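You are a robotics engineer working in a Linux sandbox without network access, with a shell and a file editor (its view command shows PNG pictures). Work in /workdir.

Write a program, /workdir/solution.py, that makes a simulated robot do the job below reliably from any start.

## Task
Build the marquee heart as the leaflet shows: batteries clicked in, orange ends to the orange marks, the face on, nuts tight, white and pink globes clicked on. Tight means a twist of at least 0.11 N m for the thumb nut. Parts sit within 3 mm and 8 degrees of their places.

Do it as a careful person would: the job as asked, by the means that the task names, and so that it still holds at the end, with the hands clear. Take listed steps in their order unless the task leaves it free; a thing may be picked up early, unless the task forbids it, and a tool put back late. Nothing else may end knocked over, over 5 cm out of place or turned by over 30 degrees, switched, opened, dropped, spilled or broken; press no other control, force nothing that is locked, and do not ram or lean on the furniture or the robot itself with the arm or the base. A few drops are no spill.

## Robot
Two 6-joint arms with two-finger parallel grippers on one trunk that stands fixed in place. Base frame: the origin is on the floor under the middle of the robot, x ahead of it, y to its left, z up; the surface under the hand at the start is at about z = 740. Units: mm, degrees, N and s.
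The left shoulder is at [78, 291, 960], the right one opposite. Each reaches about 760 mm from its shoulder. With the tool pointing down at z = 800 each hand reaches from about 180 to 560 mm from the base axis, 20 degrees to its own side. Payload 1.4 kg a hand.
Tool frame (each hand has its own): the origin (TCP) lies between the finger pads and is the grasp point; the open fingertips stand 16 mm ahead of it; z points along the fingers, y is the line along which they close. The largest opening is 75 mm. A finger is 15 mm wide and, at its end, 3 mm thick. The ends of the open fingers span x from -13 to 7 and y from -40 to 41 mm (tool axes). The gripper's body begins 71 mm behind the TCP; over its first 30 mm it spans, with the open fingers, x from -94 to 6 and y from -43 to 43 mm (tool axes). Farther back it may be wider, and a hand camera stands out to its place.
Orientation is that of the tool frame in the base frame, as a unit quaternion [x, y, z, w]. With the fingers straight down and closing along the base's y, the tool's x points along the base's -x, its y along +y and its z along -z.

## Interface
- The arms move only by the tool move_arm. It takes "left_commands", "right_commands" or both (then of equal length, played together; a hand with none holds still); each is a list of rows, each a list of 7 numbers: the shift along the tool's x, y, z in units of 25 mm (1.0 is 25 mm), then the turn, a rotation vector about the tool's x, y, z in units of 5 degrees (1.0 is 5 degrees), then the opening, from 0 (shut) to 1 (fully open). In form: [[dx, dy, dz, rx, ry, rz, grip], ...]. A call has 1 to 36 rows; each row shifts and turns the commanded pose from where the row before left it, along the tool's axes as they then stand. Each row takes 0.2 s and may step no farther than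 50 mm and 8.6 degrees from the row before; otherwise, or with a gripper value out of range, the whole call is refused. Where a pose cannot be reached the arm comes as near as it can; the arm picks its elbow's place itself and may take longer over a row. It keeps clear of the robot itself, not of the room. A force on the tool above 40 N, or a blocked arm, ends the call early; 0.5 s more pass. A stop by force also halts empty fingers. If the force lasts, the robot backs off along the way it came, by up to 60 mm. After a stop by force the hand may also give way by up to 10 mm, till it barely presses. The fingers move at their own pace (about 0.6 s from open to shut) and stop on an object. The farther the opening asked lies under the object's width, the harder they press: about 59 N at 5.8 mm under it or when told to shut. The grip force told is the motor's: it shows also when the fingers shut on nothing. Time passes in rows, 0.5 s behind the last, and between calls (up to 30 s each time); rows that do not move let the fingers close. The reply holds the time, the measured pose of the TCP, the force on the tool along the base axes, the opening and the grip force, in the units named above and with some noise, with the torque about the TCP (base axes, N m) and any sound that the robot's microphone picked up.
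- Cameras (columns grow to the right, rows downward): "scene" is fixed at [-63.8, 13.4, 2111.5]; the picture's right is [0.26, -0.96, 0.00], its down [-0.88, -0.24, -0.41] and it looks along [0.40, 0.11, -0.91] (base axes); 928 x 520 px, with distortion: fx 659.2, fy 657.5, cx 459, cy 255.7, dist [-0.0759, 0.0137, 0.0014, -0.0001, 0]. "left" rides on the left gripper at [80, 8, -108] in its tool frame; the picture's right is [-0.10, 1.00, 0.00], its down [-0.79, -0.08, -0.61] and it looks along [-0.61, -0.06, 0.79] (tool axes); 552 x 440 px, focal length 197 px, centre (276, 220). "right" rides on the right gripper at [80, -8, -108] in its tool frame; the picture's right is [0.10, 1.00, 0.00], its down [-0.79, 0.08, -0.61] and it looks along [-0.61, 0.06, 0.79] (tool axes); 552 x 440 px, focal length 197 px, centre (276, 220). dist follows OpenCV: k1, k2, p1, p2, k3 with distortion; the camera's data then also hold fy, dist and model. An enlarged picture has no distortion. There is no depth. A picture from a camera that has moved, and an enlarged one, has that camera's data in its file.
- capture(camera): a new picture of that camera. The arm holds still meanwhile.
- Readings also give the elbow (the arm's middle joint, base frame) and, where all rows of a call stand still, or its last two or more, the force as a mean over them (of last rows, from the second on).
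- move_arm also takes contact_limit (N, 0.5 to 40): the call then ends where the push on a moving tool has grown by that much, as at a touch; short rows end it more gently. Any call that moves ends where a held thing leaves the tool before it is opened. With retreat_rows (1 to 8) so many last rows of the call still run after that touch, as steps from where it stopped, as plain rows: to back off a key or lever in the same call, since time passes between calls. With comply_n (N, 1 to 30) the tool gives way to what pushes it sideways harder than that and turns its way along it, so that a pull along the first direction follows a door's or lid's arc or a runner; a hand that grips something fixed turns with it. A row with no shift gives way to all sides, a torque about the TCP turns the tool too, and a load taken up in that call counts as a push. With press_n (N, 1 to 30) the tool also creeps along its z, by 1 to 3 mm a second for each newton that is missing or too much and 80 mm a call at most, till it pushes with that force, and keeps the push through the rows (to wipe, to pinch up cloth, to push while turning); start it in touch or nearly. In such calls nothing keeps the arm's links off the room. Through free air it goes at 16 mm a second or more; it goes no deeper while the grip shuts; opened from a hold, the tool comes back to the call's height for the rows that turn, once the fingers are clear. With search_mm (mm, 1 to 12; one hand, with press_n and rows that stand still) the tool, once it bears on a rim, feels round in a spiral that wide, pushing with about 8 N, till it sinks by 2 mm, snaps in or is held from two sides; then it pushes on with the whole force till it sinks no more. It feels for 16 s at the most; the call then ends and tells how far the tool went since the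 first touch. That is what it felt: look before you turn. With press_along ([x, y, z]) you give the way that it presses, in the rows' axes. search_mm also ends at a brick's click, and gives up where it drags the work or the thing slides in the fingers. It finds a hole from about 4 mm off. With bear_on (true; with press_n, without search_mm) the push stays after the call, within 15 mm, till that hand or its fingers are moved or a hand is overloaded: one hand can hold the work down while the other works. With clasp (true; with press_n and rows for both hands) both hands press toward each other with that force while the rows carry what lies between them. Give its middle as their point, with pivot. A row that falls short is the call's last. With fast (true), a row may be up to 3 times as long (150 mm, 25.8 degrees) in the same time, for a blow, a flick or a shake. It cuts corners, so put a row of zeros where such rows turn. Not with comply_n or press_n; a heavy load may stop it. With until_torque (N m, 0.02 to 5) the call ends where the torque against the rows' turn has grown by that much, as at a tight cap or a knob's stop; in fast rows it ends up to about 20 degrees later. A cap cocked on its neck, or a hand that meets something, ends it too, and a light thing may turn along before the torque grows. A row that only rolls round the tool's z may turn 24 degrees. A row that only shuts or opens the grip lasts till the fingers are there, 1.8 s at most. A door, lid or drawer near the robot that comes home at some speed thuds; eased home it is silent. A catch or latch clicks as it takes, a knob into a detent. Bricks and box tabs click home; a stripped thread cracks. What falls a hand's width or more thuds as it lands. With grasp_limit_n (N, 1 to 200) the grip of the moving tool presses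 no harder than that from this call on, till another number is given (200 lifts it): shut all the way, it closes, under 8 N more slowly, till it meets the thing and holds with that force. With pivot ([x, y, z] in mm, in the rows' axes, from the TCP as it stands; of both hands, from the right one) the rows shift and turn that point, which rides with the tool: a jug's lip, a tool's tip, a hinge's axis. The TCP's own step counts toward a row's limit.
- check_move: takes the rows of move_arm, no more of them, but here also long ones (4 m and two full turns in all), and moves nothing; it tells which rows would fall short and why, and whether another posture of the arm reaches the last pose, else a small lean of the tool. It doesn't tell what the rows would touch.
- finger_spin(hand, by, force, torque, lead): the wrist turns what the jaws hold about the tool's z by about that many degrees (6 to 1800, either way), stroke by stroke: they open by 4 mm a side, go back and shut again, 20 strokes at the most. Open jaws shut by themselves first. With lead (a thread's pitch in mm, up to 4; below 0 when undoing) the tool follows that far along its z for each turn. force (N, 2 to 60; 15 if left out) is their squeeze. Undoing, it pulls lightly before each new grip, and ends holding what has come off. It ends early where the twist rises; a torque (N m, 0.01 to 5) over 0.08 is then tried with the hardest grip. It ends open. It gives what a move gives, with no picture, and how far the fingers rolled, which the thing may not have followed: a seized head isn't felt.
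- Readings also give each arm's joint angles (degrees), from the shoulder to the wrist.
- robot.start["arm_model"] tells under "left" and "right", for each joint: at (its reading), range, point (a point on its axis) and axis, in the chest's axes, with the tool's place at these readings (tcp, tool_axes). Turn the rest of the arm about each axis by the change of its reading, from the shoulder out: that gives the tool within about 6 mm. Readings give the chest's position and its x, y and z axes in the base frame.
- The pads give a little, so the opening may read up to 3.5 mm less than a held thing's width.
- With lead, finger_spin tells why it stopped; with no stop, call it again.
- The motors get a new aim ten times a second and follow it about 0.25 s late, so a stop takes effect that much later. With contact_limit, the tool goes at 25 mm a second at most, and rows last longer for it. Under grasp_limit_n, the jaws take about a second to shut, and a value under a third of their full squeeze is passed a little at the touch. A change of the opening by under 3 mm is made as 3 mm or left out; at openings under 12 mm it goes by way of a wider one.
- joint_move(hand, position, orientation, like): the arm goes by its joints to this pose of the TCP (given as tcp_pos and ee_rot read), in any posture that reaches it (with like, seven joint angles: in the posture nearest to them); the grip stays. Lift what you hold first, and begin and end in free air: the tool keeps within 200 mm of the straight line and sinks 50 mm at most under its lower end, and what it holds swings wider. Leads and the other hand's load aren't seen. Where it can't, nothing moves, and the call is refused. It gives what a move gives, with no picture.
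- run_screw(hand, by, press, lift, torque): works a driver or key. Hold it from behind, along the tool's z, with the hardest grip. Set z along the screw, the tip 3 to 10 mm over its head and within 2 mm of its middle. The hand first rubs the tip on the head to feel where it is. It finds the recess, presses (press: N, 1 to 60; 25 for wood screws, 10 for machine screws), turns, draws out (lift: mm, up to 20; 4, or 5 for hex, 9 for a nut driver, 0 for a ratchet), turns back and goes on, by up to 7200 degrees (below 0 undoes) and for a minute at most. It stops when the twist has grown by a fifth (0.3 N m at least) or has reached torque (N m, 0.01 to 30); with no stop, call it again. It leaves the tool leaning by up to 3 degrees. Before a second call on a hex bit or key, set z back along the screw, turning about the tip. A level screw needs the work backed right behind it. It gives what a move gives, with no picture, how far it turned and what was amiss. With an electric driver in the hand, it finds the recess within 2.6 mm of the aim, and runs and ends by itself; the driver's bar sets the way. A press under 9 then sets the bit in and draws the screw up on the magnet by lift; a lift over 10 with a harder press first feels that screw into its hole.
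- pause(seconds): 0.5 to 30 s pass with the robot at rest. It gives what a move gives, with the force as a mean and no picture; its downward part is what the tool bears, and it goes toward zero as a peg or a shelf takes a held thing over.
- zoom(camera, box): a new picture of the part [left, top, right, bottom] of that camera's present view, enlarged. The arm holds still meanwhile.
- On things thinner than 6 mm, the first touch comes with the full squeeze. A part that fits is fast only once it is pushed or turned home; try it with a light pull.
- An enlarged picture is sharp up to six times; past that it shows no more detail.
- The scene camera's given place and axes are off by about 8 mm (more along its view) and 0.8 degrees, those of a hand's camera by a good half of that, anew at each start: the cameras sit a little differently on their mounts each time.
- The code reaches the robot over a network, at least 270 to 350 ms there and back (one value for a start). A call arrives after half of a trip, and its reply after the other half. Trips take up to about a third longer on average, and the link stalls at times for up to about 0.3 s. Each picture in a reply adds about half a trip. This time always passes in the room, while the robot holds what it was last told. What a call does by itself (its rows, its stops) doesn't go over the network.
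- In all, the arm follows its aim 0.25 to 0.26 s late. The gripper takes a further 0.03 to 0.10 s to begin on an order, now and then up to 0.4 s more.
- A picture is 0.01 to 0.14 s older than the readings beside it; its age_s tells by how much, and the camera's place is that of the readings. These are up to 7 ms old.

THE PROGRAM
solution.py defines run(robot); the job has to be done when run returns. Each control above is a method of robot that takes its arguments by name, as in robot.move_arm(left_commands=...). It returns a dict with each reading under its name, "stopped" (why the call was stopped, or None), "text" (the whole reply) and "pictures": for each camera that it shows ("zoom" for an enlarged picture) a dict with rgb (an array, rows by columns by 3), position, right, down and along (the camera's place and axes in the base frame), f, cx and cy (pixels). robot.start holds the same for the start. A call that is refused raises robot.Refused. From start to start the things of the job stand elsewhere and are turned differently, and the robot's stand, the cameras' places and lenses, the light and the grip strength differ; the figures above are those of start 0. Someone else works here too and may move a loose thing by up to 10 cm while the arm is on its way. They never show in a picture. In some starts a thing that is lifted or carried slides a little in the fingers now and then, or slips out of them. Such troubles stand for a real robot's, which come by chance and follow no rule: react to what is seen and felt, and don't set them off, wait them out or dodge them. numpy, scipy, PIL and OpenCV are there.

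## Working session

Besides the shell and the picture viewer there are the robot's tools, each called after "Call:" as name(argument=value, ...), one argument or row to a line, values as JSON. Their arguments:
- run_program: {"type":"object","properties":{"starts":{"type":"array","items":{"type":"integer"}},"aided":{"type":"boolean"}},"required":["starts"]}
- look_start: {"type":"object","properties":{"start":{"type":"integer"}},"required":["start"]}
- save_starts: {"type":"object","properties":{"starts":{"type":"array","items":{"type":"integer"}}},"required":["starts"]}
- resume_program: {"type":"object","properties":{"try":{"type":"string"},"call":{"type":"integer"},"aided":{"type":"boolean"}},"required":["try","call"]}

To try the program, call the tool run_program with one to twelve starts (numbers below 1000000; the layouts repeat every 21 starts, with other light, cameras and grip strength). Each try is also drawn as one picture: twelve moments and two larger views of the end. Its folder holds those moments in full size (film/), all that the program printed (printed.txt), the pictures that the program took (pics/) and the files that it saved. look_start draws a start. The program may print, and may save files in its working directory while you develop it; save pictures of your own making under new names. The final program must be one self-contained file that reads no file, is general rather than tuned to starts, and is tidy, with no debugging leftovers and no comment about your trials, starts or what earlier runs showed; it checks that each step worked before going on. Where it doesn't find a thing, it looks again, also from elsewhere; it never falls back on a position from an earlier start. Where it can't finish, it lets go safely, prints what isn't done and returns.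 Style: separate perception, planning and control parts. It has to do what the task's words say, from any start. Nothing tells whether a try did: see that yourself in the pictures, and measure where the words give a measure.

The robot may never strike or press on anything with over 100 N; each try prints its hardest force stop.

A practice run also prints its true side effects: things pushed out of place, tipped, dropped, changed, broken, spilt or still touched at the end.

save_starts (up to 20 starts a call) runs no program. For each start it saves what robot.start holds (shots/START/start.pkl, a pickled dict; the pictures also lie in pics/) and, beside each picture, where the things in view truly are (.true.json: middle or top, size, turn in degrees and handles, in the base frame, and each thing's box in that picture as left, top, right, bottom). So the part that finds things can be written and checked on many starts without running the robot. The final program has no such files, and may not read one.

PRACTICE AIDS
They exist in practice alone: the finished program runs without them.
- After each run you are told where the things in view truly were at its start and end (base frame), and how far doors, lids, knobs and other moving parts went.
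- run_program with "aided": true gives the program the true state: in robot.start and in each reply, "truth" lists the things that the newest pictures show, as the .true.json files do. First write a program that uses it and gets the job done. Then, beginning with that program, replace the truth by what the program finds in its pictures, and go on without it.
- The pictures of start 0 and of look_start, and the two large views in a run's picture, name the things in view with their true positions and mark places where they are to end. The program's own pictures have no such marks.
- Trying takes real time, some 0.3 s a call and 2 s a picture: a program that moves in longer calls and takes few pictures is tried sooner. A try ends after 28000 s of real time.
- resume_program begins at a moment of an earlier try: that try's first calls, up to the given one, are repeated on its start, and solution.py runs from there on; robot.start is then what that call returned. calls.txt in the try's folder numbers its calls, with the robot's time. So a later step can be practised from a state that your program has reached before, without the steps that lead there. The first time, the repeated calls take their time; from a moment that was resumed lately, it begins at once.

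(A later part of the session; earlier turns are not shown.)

Call:
run_program(
  starts=[1050,1051,1052,1053,1054,1055,1056,1057,1058,1059,1060,1061],
)

```text
start 1050: the program ran to its end; ended at 2836 s after 1491 calls; force stops 0; side effects: none; picture: runs/035_start1050/film.png
truly, at the start (base frame, mm): heart back box middle [556.0, 187.0, 758.0], turned 93.0 degrees; red heart face middle [478.0, 476.0, 749.0], turned 71.0 degrees; white globe middle [335.0, 189.0, 752.0], turned 165.0 degrees; pink globe middle [493.0, -180.0, 760.0], turned 10.0 degrees; white globe middle [470.0, 33.0, 752.0], turned 81.0 degrees; pink globe middle [401.0, -79.0, 760.0], turned 93.0 degrees; white globe middle [396.0, 126.0, 752.0], turned 163.0 degrees; pink globe middle [421.0, -294.0, 752.0], turned -86.0 degrees; white globe middle [330.0, -107.0, 752.0], turned -143.0 degrees; pink globe middle [362.0, -216.0, 752.0], turned -124.0 degrees; white globe middle [377.0, 256.0, 752.0], turned -19.0 degrees; pink globe middle [356.0, -269.0, 752.0], turned -180.0 degrees; white globe middle [742.0, -119.0, 752.0], turned -42.0 degrees; pink globe middle [500.0, -37.0, 759.0], turned -5.0 degrees; battery middle [386.0, 19.0, 755.0], turned 0.0 degrees; battery middle [386.0, -25.0, 755.0], turned 0.0 degrees
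truly, at the end (base frame, mm): heart back box middle [569.0, 176.0, 758.0], turned 93.0 degrees; red heart face middle [569.0, 175.0, 775.0], turned 93.0 degrees; white globe middle [496.0, 250.0, 786.0], turned 164.0 degrees; pink globe middle [491.0, 208.0, 786.0], turned -121.0 degrees; white globe middle [505.0, 93.0, 786.0], turned 168.0 degrees; pink globe middle [536.0, 262.0, 786.0], turned 141.0 degrees; white globe middle [641.0, 180.0, 786.0], turned 92.0 degrees; pink globe middle [611.0, 148.0, 786.0], turned -121.0 degrees; white globe middle [516.0, 172.0, 786.0], turned 178.0 degrees; pink globe middle [495.0, 134.0, 786.0], turned -132.0 degrees; white globe middle [573.0, 237.0, 786.0], turned 169.0 degrees; pink globe middle [546.0, 86.0, 786.0], turned 174.0 degrees; white globe middle [580.0, 115.0, 786.0], turned -142.0 degrees; pink globe middle [607.0, 208.0, 786.0], turned -20.0 degrees; thumb nut middle [600.0, 177.0, 777.0], turned 89.0 degrees; thumb nut middle [531.0, 226.0, 777.0], turned -5.0 degrees
nut 1: it is tight before it is down
The heart is built.

start 1051: the program ran to its end; ended at 2369 s after 1119 calls; force stops 0; side effects: none; picture: runs/035_start1051/film.png
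truly, at the start (base frame, mm): heart back box middle [377.0, 100.0, 758.0], turned -5.0 degrees; red heart face middle [492.0, 399.0, 749.0], turned 161.0 degrees; white globe middle [595.0, -119.0, 751.0], turned 96.0 degrees; pink globe middle [455.0, -357.0, 752.0], turned 79.0 degrees; white globe middle [527.0, -346.0, 752.0], turned -124.0 degrees; pink globe middle [648.0, -259.0, 752.0], turned -157.0 degrees; white globe middle [676.0, -139.0, 752.0], turned -144.0 degrees; pink globe middle [282.0, -201.0, 752.0], turned -35.0 degrees; white globe middle [279.0, -285.0, 752.0], turned -104.0 degrees; pink globe middle [567.0, 75.0, 752.0], turned 68.0 degrees; white globe middle [356.0, -374.0, 752.0], turned -160.0 degrees; pink globe middle [650.0, -200.0, 752.0], turned -178.0 degrees; white globe middle [413.0, -78.0, 752.0], turned -12.0 degrees; pink globe middle [363.0, -268.0, 760.0], turned 39.0 degrees; battery middle [336.0, -81.0, 755.0], turned 0.0 degrees; battery middle [336.0, -125.0, 755.0], turned 0.0 degrees
truly, at the end (base frame, mm): heart back box middle [378.0, 102.0, 758.0], turned -7.0 degrees; red heart face middle [377.0, 103.0, 775.0], turned -7.0 degrees; white globe middle [437.0, 88.0, 786.0], turned 92.0 degrees; pink globe middle [351.0, 183.0, 786.0], turned 142.0 degrees; white globe middle [309.0, 181.0, 786.0], turned -117.0 degrees; pink globe middle [424.0, 173.0, 786.0], turned -125.0 degrees; white globe middle [464.0, 161.0, 786.0], turned 14.0 degrees; pink globe middle [403.0, 59.0, 786.0], turned -66.0 degrees; white globe middle [385.0, 156.0, 786.0], turned -33.0 degrees; pink globe middle [294.0, 141.0, 786.0], turned -29.0 degrees; white globe middle [317.0, 103.0, 786.0], turned -54.0 degrees; pink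 globe middle [469.0, 119.0, 786.0], turned 102.0 degrees; white globe middle [369.0, 31.0, 786.0], turned -129.0 degrees; pink globe middle [343.0, 67.0, 786.0], turned -148.0 degrees; thumb nut middle [434.0, 130.0, 777.0], turned 76.0 degrees; thumb nut middle [331.0, 144.0, 777.0], turned -18.0 degrees
The heart is built.

start 1052: the program ran to its end; ended at 2395 s after 1145 calls; force stops 0; side effects: none; picture: runs/035_start1052/film.png
truly, at the start (base frame, mm): heart back box middle [471.0, 162.0, 758.0], turned 88.0 degrees; red heart face middle [445.0, 503.0, 749.0], turned -81.0 degrees; white globe middle [329.0, -126.0, 755.0], turned -130.0 degrees; pink globe middle [339.0, -334.0, 752.0], turned 85.0 degrees; white globe middle [294.0, 107.0, 752.0], turned -135.0 degrees; pink globe middle [430.0, -21.0, 760.0], turned -161.0 degrees; white globe middle [245.0, 224.0, 752.0], turned -153.0 degrees; pink globe middle [259.0, -298.0, 752.0], turned 140.0 degrees; white globe middle [411.0, -260.0, 752.0], turned 45.0 degrees; pink globe middle [554.0, -19.0, 752.0], turned -71.0 degrees; white globe middle [228.0, 136.0, 752.0], turned -180.0 degrees; pink globe middle [550.0, -177.0, 752.0], turned -67.0 degrees; white globe middle [270.0, -133.0, 760.0], turned -104.0 degrees; pink globe middle [573.0, -107.0, 752.0], turned 71.0 degrees; battery middle [286.0, 19.0, 755.0], turned 0.0 degrees; battery middle [286.0, -25.0, 755.0], turned 0.0 degrees
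truly, at the end (base frame, mm): heart back box middle [474.0, 161.0, 758.0], turned 90.0 degrees; red heart face middle [474.0, 161.0, 775.0], turned 90.0 degrees; white globe middle [421.0, 161.0, 786.0], turned -152.0 degrees; pink globe middle [514.0, 131.0, 786.0], turned -134.0 degrees; white globe middle [547.0, 162.0, 786.0], turned 143.0 degrees; pink globe middle [514.0, 192.0, 786.0], turned -122.0 degrees; white globe middle [481.0, 222.0, 786.0], turned -173.0 degrees; pink globe middle [447.0, 73.0, 786.0], turned 144.0 degrees; white globe middle [481.0, 100.0, 786.0], turned 54.0 degrees; pink globe middle [446.0, 249.0, 786.0], turned 149.0 degrees; white globe middle [405.0, 239.0, 786.0], turned 115.0 degrees; pink globe middle [398.0, 124.0, 786.0], turned 169.0 degrees; white globe middle [406.0, 82.0, 786.0], turned 41.0 degrees; pink globe middle [398.0, 198.0, 786.0], turned -154.0 degrees; thumb nut middle [505.0, 161.0, 777.0], turned 98.0 degrees; thumb nut middle [439.0, 213.0, 777.0], turned 123.0 degrees
white globe 6: it isn't where it was
The heart is built.

start 1053: the program ran to its end; ended at 2471 s after 1194 calls; force stops 0; side effects: none; picture: runs/035_start1053/film.png
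truly, at the start (base frame, mm): heart back box middle [465.0, 140.0, 758.0], turned -90.0 degrees; red heart face middle [515.0, 477.0, 749.0], turned -109.0 degrees; white globe middle [629.0, -310.0, 752.0], turned -36.0 degrees; pink globe middle [706.0, 39.0, 752.0], turned 19.0 degrees; white globe middle [361.0, -271.0, 752.0], turned -52.0 degrees; pink globe middle [477.0, -68.0, 759.0], turned 144.0 degrees; white globe middle [431.0, -77.0, 758.0], turned 48.0 degrees; pink globe middle [535.0, -175.0, 760.0], turned -69.0 degrees; white globe middle [693.0, -205.0, 752.0], turned -66.0 degrees; pink globe middle [634.0, -229.0, 752.0], turned -174.0 degrees; white globe middle [419.0, -248.0, 751.0], turned 18.0 degrees; pink globe middle [619.0, 187.0, 752.0], turned 38.0 degrees; white globe middle [460.0, -162.0, 760.0], turned 116.0 degrees; pink globe middle [331.0, 34.0, 752.0], turned -4.0 degrees; battery middle [386.0, 19.0, 755.0], turned 0.0 degrees; battery middle [386.0, -25.0, 755.0], turned 0.0 degrees
truly, at the end (base frame, mm): heart back box middle [467.0, 136.0, 758.0], turned -93.0 degrees; red heart face middle [467.0, 136.0, 775.0], turned -93.0 degrees; white globe middle [540.0, 211.0, 786.0], turned -169.0 degrees; pink globe middle [429.0, 168.0, 786.0], turned 154.0 degrees; white globe middle [521.0, 133.0, 786.0], turned 71.0 degrees; pink globe middle [541.0, 95.0, 786.0], turned 44.0 degrees; white globe middle [395.0, 139.0, 786.0], turned -121.0 degrees; pink globe middle [545.0, 169.0, 786.0], turned 127.0 degrees; white globe middle [463.0, 197.0, 786.0], turned 9.0 degrees; pink globe middle [499.0, 222.0, 786.0], turned 128.0 degrees; white globe middle [532.0, 54.0, 786.0], turned 14.0 degrees; pink globe middle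 [426.0, 107.0, 786.0], turned 161.0 degrees; white globe middle [457.0, 75.0, 786.0], turned -123.0 degrees; pink globe middle [491.0, 46.0, 786.0], turned 154.0 degrees; battery middle [461.0, 136.0, 754.0], turned -93.0 degrees; thumb nut middle [499.0, 82.0, 777.0], turned -95.0 degrees
white globe 4: it isn't where it was
The heart is built.

start 1054: the program ran to its end; ended at 2485 s after 1212 calls; force stops 0; side effects: none; picture: runs/035_start1054/film.png
truly, at the start (base frame, mm): heart back box middle [468.0, 185.0, 758.0], turned 96.0 degrees; red heart face middle [385.0, 504.0, 749.0], turned -51.0 degrees; white globe middle [265.0, -119.0, 760.0], turned -95.0 degrees; pink globe middle [370.0, 23.0, 752.0], turned 179.0 degrees; white globe middle [318.0, 183.0, 752.0], turned -73.0 degrees; pink globe middle [550.0, -155.0, 752.0], turned -19.0 degrees; white globe middle [254.0, -194.0, 760.0], turned 79.0 degrees; pink globe middle [514.0, -244.0, 752.0], turned 38.0 degrees; white globe middle [261.0, 138.0, 752.0], turned -118.0 degrees; pink globe middle [333.0, -98.0, 759.0], turned -177.0 degrees; white globe middle [329.0, -184.0, 756.0], turned 43.0 degrees; pink globe middle [402.0, -129.0, 760.0], turned -154.0 degrees; white globe middle [575.0, -3.0, 752.0], turned -51.0 degrees; pink globe middle [256.0, -290.0, 752.0], turned -71.0 degrees; battery middle [286.0, 19.0, 755.0], turned 0.0 degrees; battery middle [286.0, -25.0, 755.0], turned 0.0 degrees
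truly, at the end (base frame, mm): heart back box middle [475.0, 190.0, 758.0], turned 97.0 degrees; red heart face middle [475.0, 190.0, 775.0], turned 97.0 degrees; white globe middle [422.0, 184.0, 786.0], turned 176.0 degrees; pink globe middle [511.0, 226.0, 786.0], turned -154.0 degrees; white globe middle [547.0, 199.0, 786.0], turned 92.0 degrees; pink globe middle [404.0, 144.0, 786.0], turned 118.0 degrees; white globe middle [490.0, 131.0, 786.0], turned -178.0 degrees; pink globe middle [458.0, 99.0, 786.0], turned -117.0 degrees; white globe middle [397.0, 260.0, 786.0], turned 126.0 degrees; pink globe middle [437.0, 275.0, 786.0], turned -174.0 degrees; white globe middle [417.0, 104.0, 786.0], turned -138.0 degrees; pink globe middle [395.0, 218.0, 786.0], turned -71.0 degrees; white globe middle [475.0, 252.0, 786.0], turned -122.0 degrees; pink globe middle [518.0, 165.0, 786.0], turned 167.0 degrees; thumb nut middle [506.0, 194.0, 777.0], turned -2.0 degrees; thumb nut middle [447.0, 135.0, 777.0], turned 126.0 degrees
The heart is built.

start 1055: the program ran to its end; ended at 2366 s after 1129 calls; force stops 0; side effects: none; picture: runs/035_start1055/film.png
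truly, at the start (base frame, mm): heart back box middle [415.0, 40.0, 758.0], turned -90.0 degrees; red heart face middle [444.0, 350.0, 749.0], turned -47.0 degrees; white globe middle [564.0, -16.0, 752.0], turned 8.0 degrees; pink globe middle [340.0, -360.0, 752.0], turned 170.0 degrees; white globe middle [569.0, 108.0, 752.0], turned 36.0 degrees; pink globe middle [662.0, -195.0, 752.0], turned 172.0 degrees; white globe middle [295.0, -343.0, 752.0], turned 76.0 degrees; pink globe middle [431.0, -201.0, 760.0], turned 8.0 degrees; white globe middle [274.0, -215.0, 752.0], turned -26.0 degrees; pink globe middle [638.0, -269.0, 752.0], turned 171.0 degrees; white globe middle [383.0, -172.0, 757.0], turned 42.0 degrees; pink globe middle [587.0, -115.0, 752.0], turned -6.0 degrees; white globe middle [487.0, -246.0, 760.0], turned -142.0 degrees; pink globe middle [275.0, -70.0, 752.0], turned 87.0 degrees; battery middle [336.0, -81.0, 755.0], turned 0.0 degrees; battery middle [336.0, -125.0, 755.0], turned 0.0 degrees
truly, at the end (base frame, mm): heart back box middle [420.0, 40.0, 758.0], turned -87.0 degrees; red heart face middle [419.0, 41.0, 775.0], turned -87.0 degrees; white globe middle [347.0, 36.0, 786.0], turned -72.0 degrees; pink globe middle [443.0, 130.0, 786.0], turned -166.0 degrees; white globe middle [416.0, -21.0, 786.0], turned 102.0 degrees; pink globe middle [498.0, 8.0, 786.0], turned -154.0 degrees; white globe middle [409.0, 100.0, 786.0], turned -161.0 degrees; pink globe middle [453.0, -47.0, 786.0], turned -82.0 degrees; white globe middle [473.0, 43.0, 786.0], turned -154.0 degrees; pink globe middle [494.0, 81.0, 786.0], turned -33.0 degrees; white globe middle [493.0, -34.0, 786.0], turned -96.0 degrees; pink globe middle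 [378.0, 68.0, 786.0], turned 65.0 degrees; white globe middle [484.0, 122.0, 786.0], turned -122.0 degrees; pink globe middle [382.0, 7.0, 786.0], turned 96.0 degrees; battery middle [449.0, 42.0, 754.0], turned -86.0 degrees; thumb nut middle [457.0, -10.0, 777.0], turned 106.0 degrees
pink globe 2: it isn't where it was
The heart is built.

start 1056: the program ran to its end; ended at 2366 s after 1143 calls; force stops 0; side effects: none; picture: runs/035_start1056/film.png
truly, at the start (base frame, mm): heart back box middle [340.0, 213.0, 758.0], turned -88.0 degrees; red heart face middle [456.0, 530.0, 749.0], turned -102.0 degrees; white globe middle [555.0, -70.0, 752.0], turned 178.0 degrees; pink globe middle [307.0, -217.0, 752.0], turned 172.0 degrees; white globe middle [541.0, 177.0, 752.0], turned 132.0 degrees; pink globe middle [405.0, -96.0, 760.0], turned -123.0 degrees; white globe middle [436.0, -94.0, 760.0], turned -163.0 degrees; pink globe middle [518.0, -218.0, 752.0], turned -167.0 degrees; white globe middle [487.0, 88.0, 752.0], turned -133.0 degrees; pink globe middle [245.0, -229.0, 752.0], turned -5.0 degrees; white globe middle [354.0, 1.0, 760.0], turned -98.0 degrees; pink globe middle [424.0, -179.0, 752.0], turned -29.0 degrees; white globe middle [546.0, -8.0, 752.0], turned 135.0 degrees; pink globe middle [468.0, -229.0, 752.0], turned -87.0 degrees; battery middle [286.0, 69.0, 755.0], turned 0.0 degrees; battery middle [286.0, 25.0, 755.0], turned 0.0 degrees
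truly, at the end (base frame, mm): heart back box middle [332.0, 223.0, 758.0], turned -94.0 degrees; red heart face middle [332.0, 223.0, 775.0], turned -94.0 degrees; white globe middle [329.0, 284.0, 786.0], turned -159.0 degrees; pink globe middle [405.0, 181.0, 786.0], turned -148.0 degrees; white globe middle [321.0, 163.0, 786.0], turned 154.0 degrees; pink globe middle [290.0, 195.0, 786.0], turned -114.0 degrees; white globe middle [406.0, 297.0, 786.0], turned 113.0 degrees; pink globe middle [366.0, 309.0, 786.0], turned 120.0 degrees; white globe middle [260.0, 228.0, 786.0], turned 168.0 degrees; pink globe middle [411.0, 255.0, 786.0], turned -113.0 degrees; white globe middle [395.0, 140.0, 786.0], turned 54.0 degrees; pink globe middle [354.0, 133.0, 786.0], turned 170.0 degrees; white globe middle [386.0, 219.0, 786.0], turned 94.0 degrees; pink globe middle [294.0, 256.0, 786.0], turned -88.0 degrees; thumb nut middle [370.0, 272.0, 777.0], turned -86.0 degrees; thumb nut middle [301.0, 225.0, 777.0], turned -66.0 degrees
pink globe 5: it isn't where it was
The heart is built.

start 1057: the program ran to its end; ended at 2749 s after 1321 calls; force stops 0; side effects: none; picture: runs/035_start1057/film.png
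truly, at the start (base frame, mm): heart back box middle [415.0, 90.0, 758.0], turned -90.0 degrees; red heart face middle [474.0, 373.0, 749.0], turned 175.0 degrees; white globe middle [513.0, -37.0, 751.0], turned 95.0 degrees; pink globe middle [624.0, -86.0, 752.0], turned 142.0 degrees; white globe middle [663.0, -269.0, 752.0], turned 26.0 degrees; pink globe middle [367.0, -216.0, 760.0], turned 105.0 degrees; white globe middle [535.0, -231.0, 760.0], turned 71.0 degrees; pink globe middle [477.0, -305.0, 751.0], turned 75.0 degrees; white globe middle [382.0, -167.0, 756.0], turned 9.0 degrees; pink globe middle [475.0, -345.0, 752.0], turned -95.0 degrees; white globe middle [646.0, 3.0, 752.0], turned 141.0 degrees; pink globe middle [639.0, -175.0, 752.0], turned -7.0 degrees; white globe middle [636.0, 71.0, 752.0], turned 162.0 degrees; pink globe middle [367.0, -313.0, 752.0], turned -25.0 degrees; battery middle [336.0, -31.0, 755.0], turned 0.0 degrees; battery middle [336.0, -75.0, 755.0], turned 0.0 degrees
truly, at the end (base frame, mm): heart back box middle [420.0, 96.0, 758.0], turned -93.0 degrees; red heart face middle [419.0, 97.0, 775.0], turned -93.0 degrees; white globe middle [347.0, 100.0, 786.0], turned 82.0 degrees; pink globe middle [378.0, 68.0, 786.0], turned 154.0 degrees; white globe middle [493.0, 171.0, 786.0], turned -11.0 degrees; pink globe middle [382.0, 129.0, 786.0], turned 149.0 degrees; white globe middle [416.0, 157.0, 786.0], turned -83.0 degrees; pink globe middle [494.0, 55.0, 786.0], turned -28.0 degrees; white globe middle [473.0, 94.0, 786.0], turned 170.0 degrees; pink globe middle [452.0, 183.0, 786.0], turned 158.0 degrees; white globe middle [484.0, 14.0, 786.0], turned -168.0 degrees; pink globe middle [443.0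, 7.0, 786.0], turned 173.0 degrees; white globe middle [410.0, 36.0, 786.0], turned 134.0 degrees; pink globe middle [498.0, 129.0, 786.0], turned 130.0 degrees; thumb nut middle [389.0, 98.0, 777.0], turned 0.0 degrees; thumb nut middle [457.0, 146.0, 777.0], turned -110.0 degrees
white globe 5: it isn't where it was
The heart is built.

start 1058: the program ran to its end; ended at 2504 s after 1154 calls; force stops 0; side effects: none; picture: runs/035_start1058/film.png
truly, at the start (base frame, mm): heart back box middle [415.0, -10.0, 758.0], turned -90.0 degrees; red heart face middle [424.0, 329.0, 749.0], turned -132.0 degrees; white globe middle [271.0, -106.0, 752.0], turned 151.0 degrees; pink globe middle [315.0, -238.0, 760.0], turned 176.0 degrees; white globe middle [513.0, -401.0, 752.0], turned -113.0 degrees; pink globe middle [310.0, -313.0, 760.0], turned 20.0 degrees; white globe middle [605.0, -168.0, 752.0], turned 100.0 degrees; pink globe middle [379.0, -455.0, 752.0], turned -57.0 degrees; white globe middle [370.0, -329.0, 760.0], turned -153.0 degrees; pink globe middle [494.0, -204.0, 760.0], turned -156.0 degrees; white globe middle [595.0, -105.0, 752.0], turned -176.0 degrees; pink globe middle [636.0, -251.0, 752.0], turned 121.0 degrees; white globe middle [576.0, -247.0, 752.0], turned 78.0 degrees; pink globe middle [608.0, -43.0, 752.0], turned 126.0 degrees; battery middle [336.0, -131.0, 755.0], turned 0.0 degrees; battery middle [336.0, -175.0, 755.0], turned 0.0 degrees
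truly, at the end (base frame, mm): heart back box middle [421.0, -4.0, 758.0], turned -91.0 degrees; red heart face middle [421.0, -4.0, 775.0], turned -91.0 degrees; white globe middle [349.0, -3.0, 786.0], turned -146.0 degrees; pink globe middle [382.0, 27.0, 786.0], turned -88.0 degrees; white globe middle [492.0, 74.0, 786.0], turned -113.0 degrees; pink globe middle [497.0, -42.0, 786.0], turned -144.0 degrees; white globe middle [490.0, -83.0, 786.0], turned -114.0 degrees; pink globe middle [498.0, 32.0, 786.0], turned -85.0 degrees; white globe middle [415.0, 57.0, 786.0], turned 152.0 degrees; pink globe middle [382.0, -34.0, 786.0], turned 142.0 degrees; white globe middle [414.0, -65.0, 786.0], turned -39.0 degrees; pink globe middle [448.0, -92.0, 786.0], turned -120.0 degrees; white globe middle [475.0, -4.0, 786.0], turned 162.0 degrees; pink globe middle [451.0, 84.0, 786.0], turned -21.0 degrees; thumb nut middle [457.0, 48.0, 777.0], turned 132.0 degrees; thumb nut middle [456.0, -56.0, 777.0], turned 138.0 degrees
pink globe 1: it isn't where it was
The heart is built.

start 1059: the program ran to its end; ended at 2476 s after 1199 calls; force stops 0; side effects: none; picture: runs/035_start1059/film.png
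truly, at the start (base frame, mm): heart back box middle [411.0, 94.0, 758.0], turned -89.0 degrees; red heart face middle [466.0, 457.0, 749.0], turned -59.0 degrees; white globe middle [349.0, -304.0, 752.0], turned -39.0 degrees; pink globe middle [338.0, -141.0, 760.0], turned -104.0 degrees; white globe middle [611.0, 20.0, 752.0], turned 79.0 degrees; pink globe middle [383.0, -120.0, 756.0], turned -126.0 degrees; white globe middle [568.0, -2.0, 752.0], turned 94.0 degrees; pink globe middle [280.0, -129.0, 752.0], turned -70.0 degrees; white globe middle [350.0, -234.0, 760.0], turned -174.0 degrees; pink globe middle [466.0, -197.0, 759.0], turned -21.0 degrees; white globe middle [416.0, -339.0, 752.0], turned -84.0 degrees; pink globe middle [625.0, -260.0, 752.0], turned -166.0 degrees; white globe middle [507.0, -352.0, 752.0], turned 76.0 degrees; pink globe middle [452.0, -361.0, 752.0], turned 150.0 degrees; battery middle [336.0, -31.0, 755.0], turned 0.0 degrees; battery middle [336.0, -75.0, 755.0], turned 0.0 degrees
truly, at the end (base frame, mm): heart back box middle [406.0, 100.0, 758.0], turned -89.0 degrees; red heart face middle [406.0, 101.0, 775.0], turned -89.0 degrees; white globe middle [398.0, 161.0, 786.0], turned -42.0 degrees; pink globe middle [366.0, 130.0, 786.0], turned -152.0 degrees; white globe middle [474.0, 180.0, 786.0], turned 0.0 degrees; pink globe middle [367.0, 69.0, 786.0], turned 102.0 degrees; white globe middle [334.0, 98.0, 786.0], turned -99.0 degrees; pink globe middle [436.0, 12.0, 786.0], turned -126.0 degrees; white globe middle [401.0, 39.0, 786.0], turned -141.0 degrees; pink globe middle [483.0, 65.0, 786.0], turned -53.0 degrees; white globe middle [477.0, 23.0, 786.0], turned 82.0 degrees; pink globe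 middle [482.0, 139.0, 786.0], turned -156.0 degrees; white globe middle [460.0, 101.0, 786.0], turned 162.0 degrees; pink globe middle [433.0, 189.0, 786.0], turned 134.0 degrees; thumb nut middle [440.0, 153.0, 777.0], turned 63.0 degrees; thumb nut middle [375.0, 99.0, 777.0], turned 4.0 degrees
nut 3: it isn't where it was
white globe 6: it isn't where it was
The heart is built.

start 1060: the program ran to its end; ended at 3154 s after 1671 calls; force stops 0; side effects: none; picture: runs/035_start1060/film.png
truly, at the start (base frame, mm): heart back box middle [465.0, -10.0, 758.0], turned -90.0 degrees; red heart face middle [464.0, 318.0, 749.0], turned 100.0 degrees; white globe middle [480.0, 143.0, 752.0], turned -72.0 degrees; pink globe middle [545.0, -298.0, 760.0], turned 160.0 degrees; white globe middle [499.0, -309.0, 760.0], turned -61.0 degrees; pink globe middle [709.0, -281.0, 752.0], turned 141.0 degrees; white globe middle [494.0, -442.0, 752.0], turned -127.0 degrees; pink globe middle [327.0, -134.0, 752.0], turned 169.0 degrees; white globe middle [557.0, -396.0, 752.0], turned 27.0 degrees; pink globe middle [635.0, -178.0, 752.0], turned 82.0 degrees; white globe middle [408.0, -460.0, 752.0], turned 168.0 degrees; pink globe middle [391.0, -363.0, 753.0], turned -120.0 degrees; white globe middle [635.0, -15.0, 752.0], turned 172.0 degrees; pink globe middle [649.0, -339.0, 752.0], turned -48.0 degrees; battery middle [386.0, -131.0, 755.0], turned 0.0 degrees; battery middle [386.0, -175.0, 755.0], turned 0.0 degrees
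truly, at the end (base frame, mm): heart back box middle [464.0, -8.0, 758.0], turned -89.0 degrees; red heart face middle [463.0, -8.0, 775.0], turned -89.0 degrees; white globe middle [391.0, -9.0, 786.0], turned 65.0 degrees; pink globe middle [540.0, -44.0, 786.0], turned 143.0 degrees; white globe middle [534.0, -86.0, 786.0], turned 128.0 degrees; pink globe middle [324.0, -132.0, 729.0], turned -162.0 degrees; white globe middle [532.0, 71.0, 786.0], turned -140.0 degrees; pink globe middle [425.0, -39.0, 786.0], turned 166.0 degrees; white globe middle [517.0, -7.0, 786.0], turned 106.0 degrees; pink globe middle [493.0, -96.0, 786.0], turned -166.0 degrees; white globe middle [456.0, 53.0, 786.0], turned 150.0 degrees; pink globe middle [540.0, 30.0, 786.0], turned -132.0 degrees; white globe middle [458.0, -69.0, 786.0], turned -170.0 degrees; pink globe middle [491.0, 81.0, 786.0], turned 91.0 degrees; thumb nut middle [433.0, -8.0, 777.0], turned 116.0 degrees; thumb nut middle [499.0, -60.0, 777.0], turned -1.0 degrees
pink globe 5: it isn't where it was
pink globe 6: it isn't where it was
pink globe 6: it isn't where it was
pink globe 6: it isn't where it was
pink globe 6: there is none to be found
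pink globe 6: there is none to be found
pink globe 6: there is none to be found
pink globe 6: there is none to be found
pink globe 6: it isn't where it was
Giving up: pink globe 6 didn't work in 8 attempts
Not done: pink globe 6

start 1061: the program ran to its end; ended at 2661 s after 1287 calls; force stops 0; side effects: none; picture: runs/035_start1061/film.png
truly, at the start (base frame, mm): heart back box middle [391.0, 27.0, 758.0], turned -88.0 degrees; red heart face middle [476.0, 320.0, 749.0], turned 78.0 degrees; white globe middle [538.0, -78.0, 752.0], turned -119.0 degrees; pink globe middle [433.0, -403.0, 752.0], turned 59.0 degrees; white globe middle [381.0, -334.0, 754.0], turned -146.0 degrees; pink globe middle [582.0, -439.0, 752.0], turned 37.0 degrees; white globe middle [658.0, -234.0, 752.0], turned -87.0 degrees; pink globe middle [489.0, -389.0, 752.0], turned -1.0 degrees; white globe middle [281.0, -381.0, 752.0], turned 136.0 degrees; pink globe middle [598.0, -221.0, 752.0], turned 63.0 degrees; white globe middle [603.0, 84.0, 752.0], turned 55.0 degrees; pink globe middle [456.0, -321.0, 760.0], turned 84.0 degrees; white globe middle [560.0, -5.0, 752.0], turned 180.0 degrees; pink globe middle [375.0, -415.0, 752.0], turned 39.0 degrees; battery middle [336.0, -131.0, 755.0], turned 0.0 degrees; battery middle [336.0, -175.0, 755.0], turned 0.0 degrees
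truly, at the end (base frame, mm): heart back box middle [402.0, 30.0, 758.0], turned -83.0 degrees; red heart face middle [401.0, 31.0, 775.0], turned -83.0 degrees; white globe middle [403.0, -31.0, 786.0], turned -88.0 degrees; pink globe middle [473.0, 76.0, 786.0], turned 165.0 degrees; white globe middle [455.0, 37.0, 786.0], turned 153.0 degrees; pink globe middle [359.0, 55.0, 786.0], turned 164.0 degrees; white globe middle [460.0, 117.0, 786.0], turned 152.0 degrees; pink globe middle [482.0, 3.0, 786.0], turned 113.0 degrees; white globe middle [387.0, 90.0, 786.0], turned 107.0 degrees; pink globe middle [366.0, -5.0, 786.0], turned 95.0 degrees; white globe middle [480.0, -39.0, 786.0], turned 178.0 degrees; pink globe middle [441.0, -54.0, 786.0], turned -165.0 degrees; white globe middle [330.0, 21.0, 786.0], turned 113.0 degrees; pink globe middle [419.0, 121.0, 786.0], turned 146.0 degrees; thumb nut middle [430.0, 86.0, 777.0], turned 40.0 degrees; thumb nut middle [443.0, -17.0, 777.0], turned -123.0 degrees
The heart is built.
```

```bash
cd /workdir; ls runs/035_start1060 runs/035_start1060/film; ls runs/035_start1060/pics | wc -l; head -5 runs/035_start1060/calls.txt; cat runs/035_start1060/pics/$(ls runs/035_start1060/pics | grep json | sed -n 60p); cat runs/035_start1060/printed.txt
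```

```text
runs/035_start1060:
calls.txt
film
film.png
pics
printed.txt
solution.py

runs/035_start1060/film:
00_0s.png
01_66s.png
02_140s.png
03_313s.png
04_489s.png
05_748s.png
06_1025s.png
07_1273s.png
08_1574s.png
09_2146s.png
10_2641s.png
11_3154s.png
1258
1 3.2 s move_arm
2 5.5 s move_arm
3 6.8 s move_arm
4 9.3 s move_arm
5 9.7 s zoom
{"position": [384.0, -193.1, 934.1], "right": [-0.7343, -0.6773, 0.0441], "down": [-0.6778, 0.7353, 0.0053], "along": [-0.036, -0.0259, -0.999], "f": 836.5, "cx": 267.5, "cy": 277.3, "age_s": 0.019}pink globe 5: it isn't where it was
pink globe 6: it isn't where it was
pink globe 6: it isn't where it was
pink globe 6: it isn't where it was
pink globe 6: there is none to be found
pink globe 6: there is none to be found
pink globe 6: there is none to be found
pink globe 6: there is none to be found
pink globe 6: it isn't where it was
Giving up: pink globe 6 didn't work in 8 attempts
Not done: pink globe 6
```

View /workdir/runs/035_start1060/film.png

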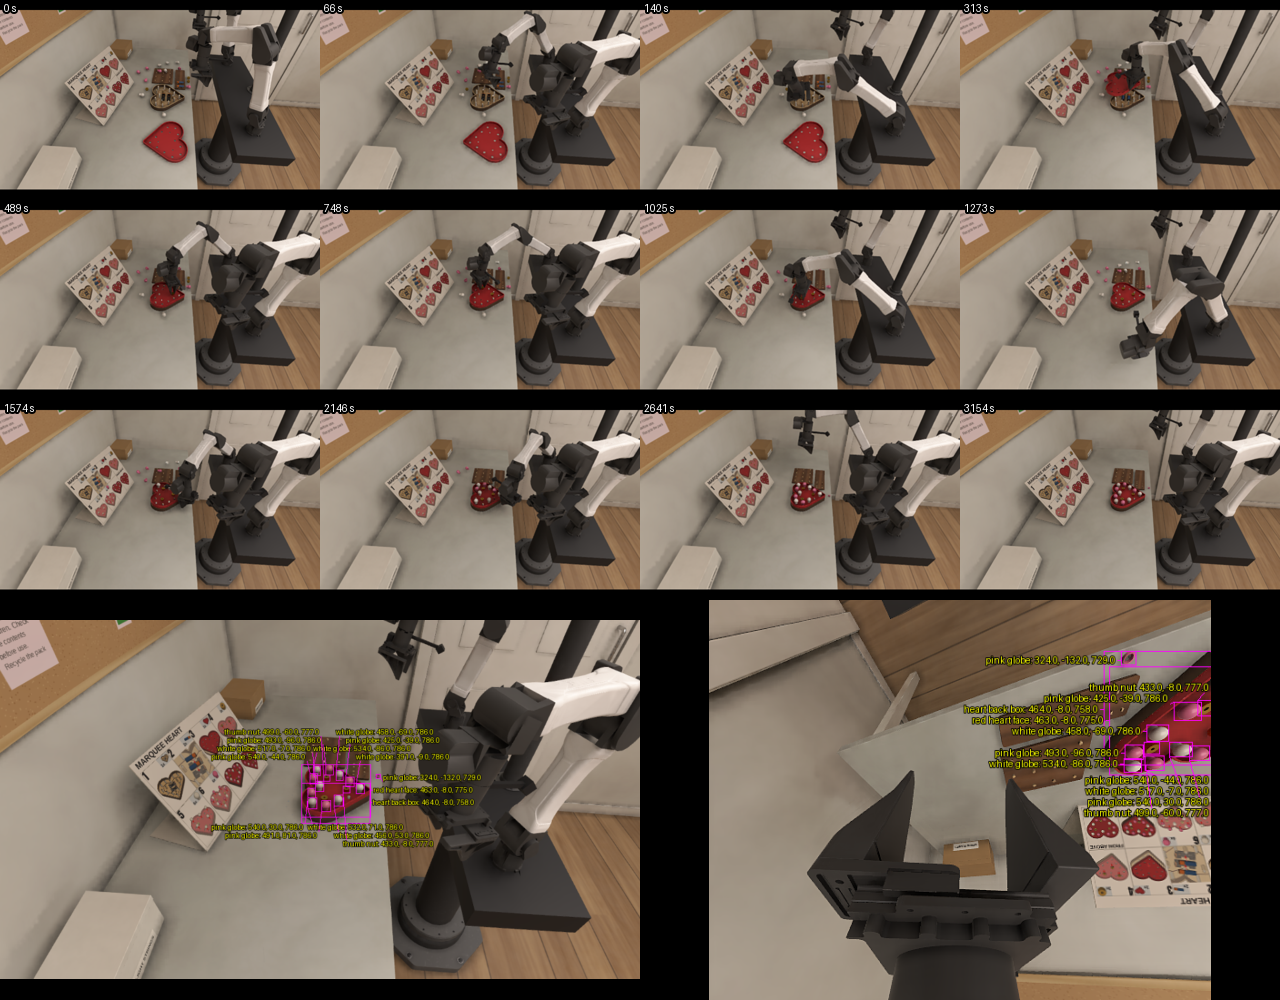

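```bash
cd /workdir; md5sum solution.py /tmp/solution_final1.py; wc -l solution.py; ls runs/035_start1060 | head; cat runs/035_start1060/printed.txt; wc -l runs/035_start1060/calls.txt; tail -30 runs/035_start1060/calls.txt; ls runs/035_start1060/pics | tail -30
```

```text
ed06705f76f6ab53aa3a488c9f1eb734  solution.py
ed06705f76f6ab53aa3a488c9f1eb734  /tmp/solution_final1.py
2244 solution.py
calls.txt
film
film.png
pics
printed.txt
solution.py
pink globe 5: it isn't where it was
pink globe 6: it isn't where it was
pink globe 6: it isn't where it was
pink globe 6: it isn't where it was
pink globe 6: there is none to be found
pink globe 6: there is none to be found
pink globe 6: there is none to be found
pink globe 6: there is none to be found
pink globe 6: it isn't where it was
Giving up: pink globe 6 didn't work in 8 attempts
Not done: pink globe 6
1671 runs/035_start1060/calls.txt
1642 3114.0 s capture
1643 3116.9 s move_arm
1644 3117.3 s zoom
1645 3117.8 s capture
1646 3120.4 s move_arm
1647 3120.7 s zoom
1648 3121.2 s capture
1649 3123.8 s move_arm
1650 3124.1 s zoom
1651 3124.6 s capture
1652 3127.7 s move_arm
1653 3131.3 s move_arm
1654 3131.6 s zoom
1655 3132.1 s capture
1656 3134.6 s move_arm
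1657 3135.0 s zoom
1658 3135.5 s capture
1659 3138.1 s move_arm
1660 3138.4 s zoom
1661 3138.9 s capture
1662 3142.1 s move_arm
1663 3142.4 s zoom
1664 3143.0 s capture
1665 3146.1 s move_arm
1666 3146.4 s zoom
1667 3146.9 s capture
1668 3149.5 s move_arm
1669 3149.8 s zoom
1670 3150.3 s capture
1671 3153.7 s move_arm
948_zoom.json
948_zoom.png
950_zoom.json
950_zoom.png
955_zoom.json
955_zoom.png
957_zoom.json
957_zoom.png
958_zoom.json
958_zoom.png
967_zoom.json
967_zoom.png
968_zoom.json
968_zoom.png
970_zoom.json
970_zoom.png
973_zoom.json
973_zoom.png
975_zoom.json
975_zoom.png
981_zoom.json
981_zoom.png
983_zoom.json
983_zoom.png
988_zoom.json
988_zoom.png
990_zoom.json
990_zoom.png
997_zoom.json
997_zoom.png
```

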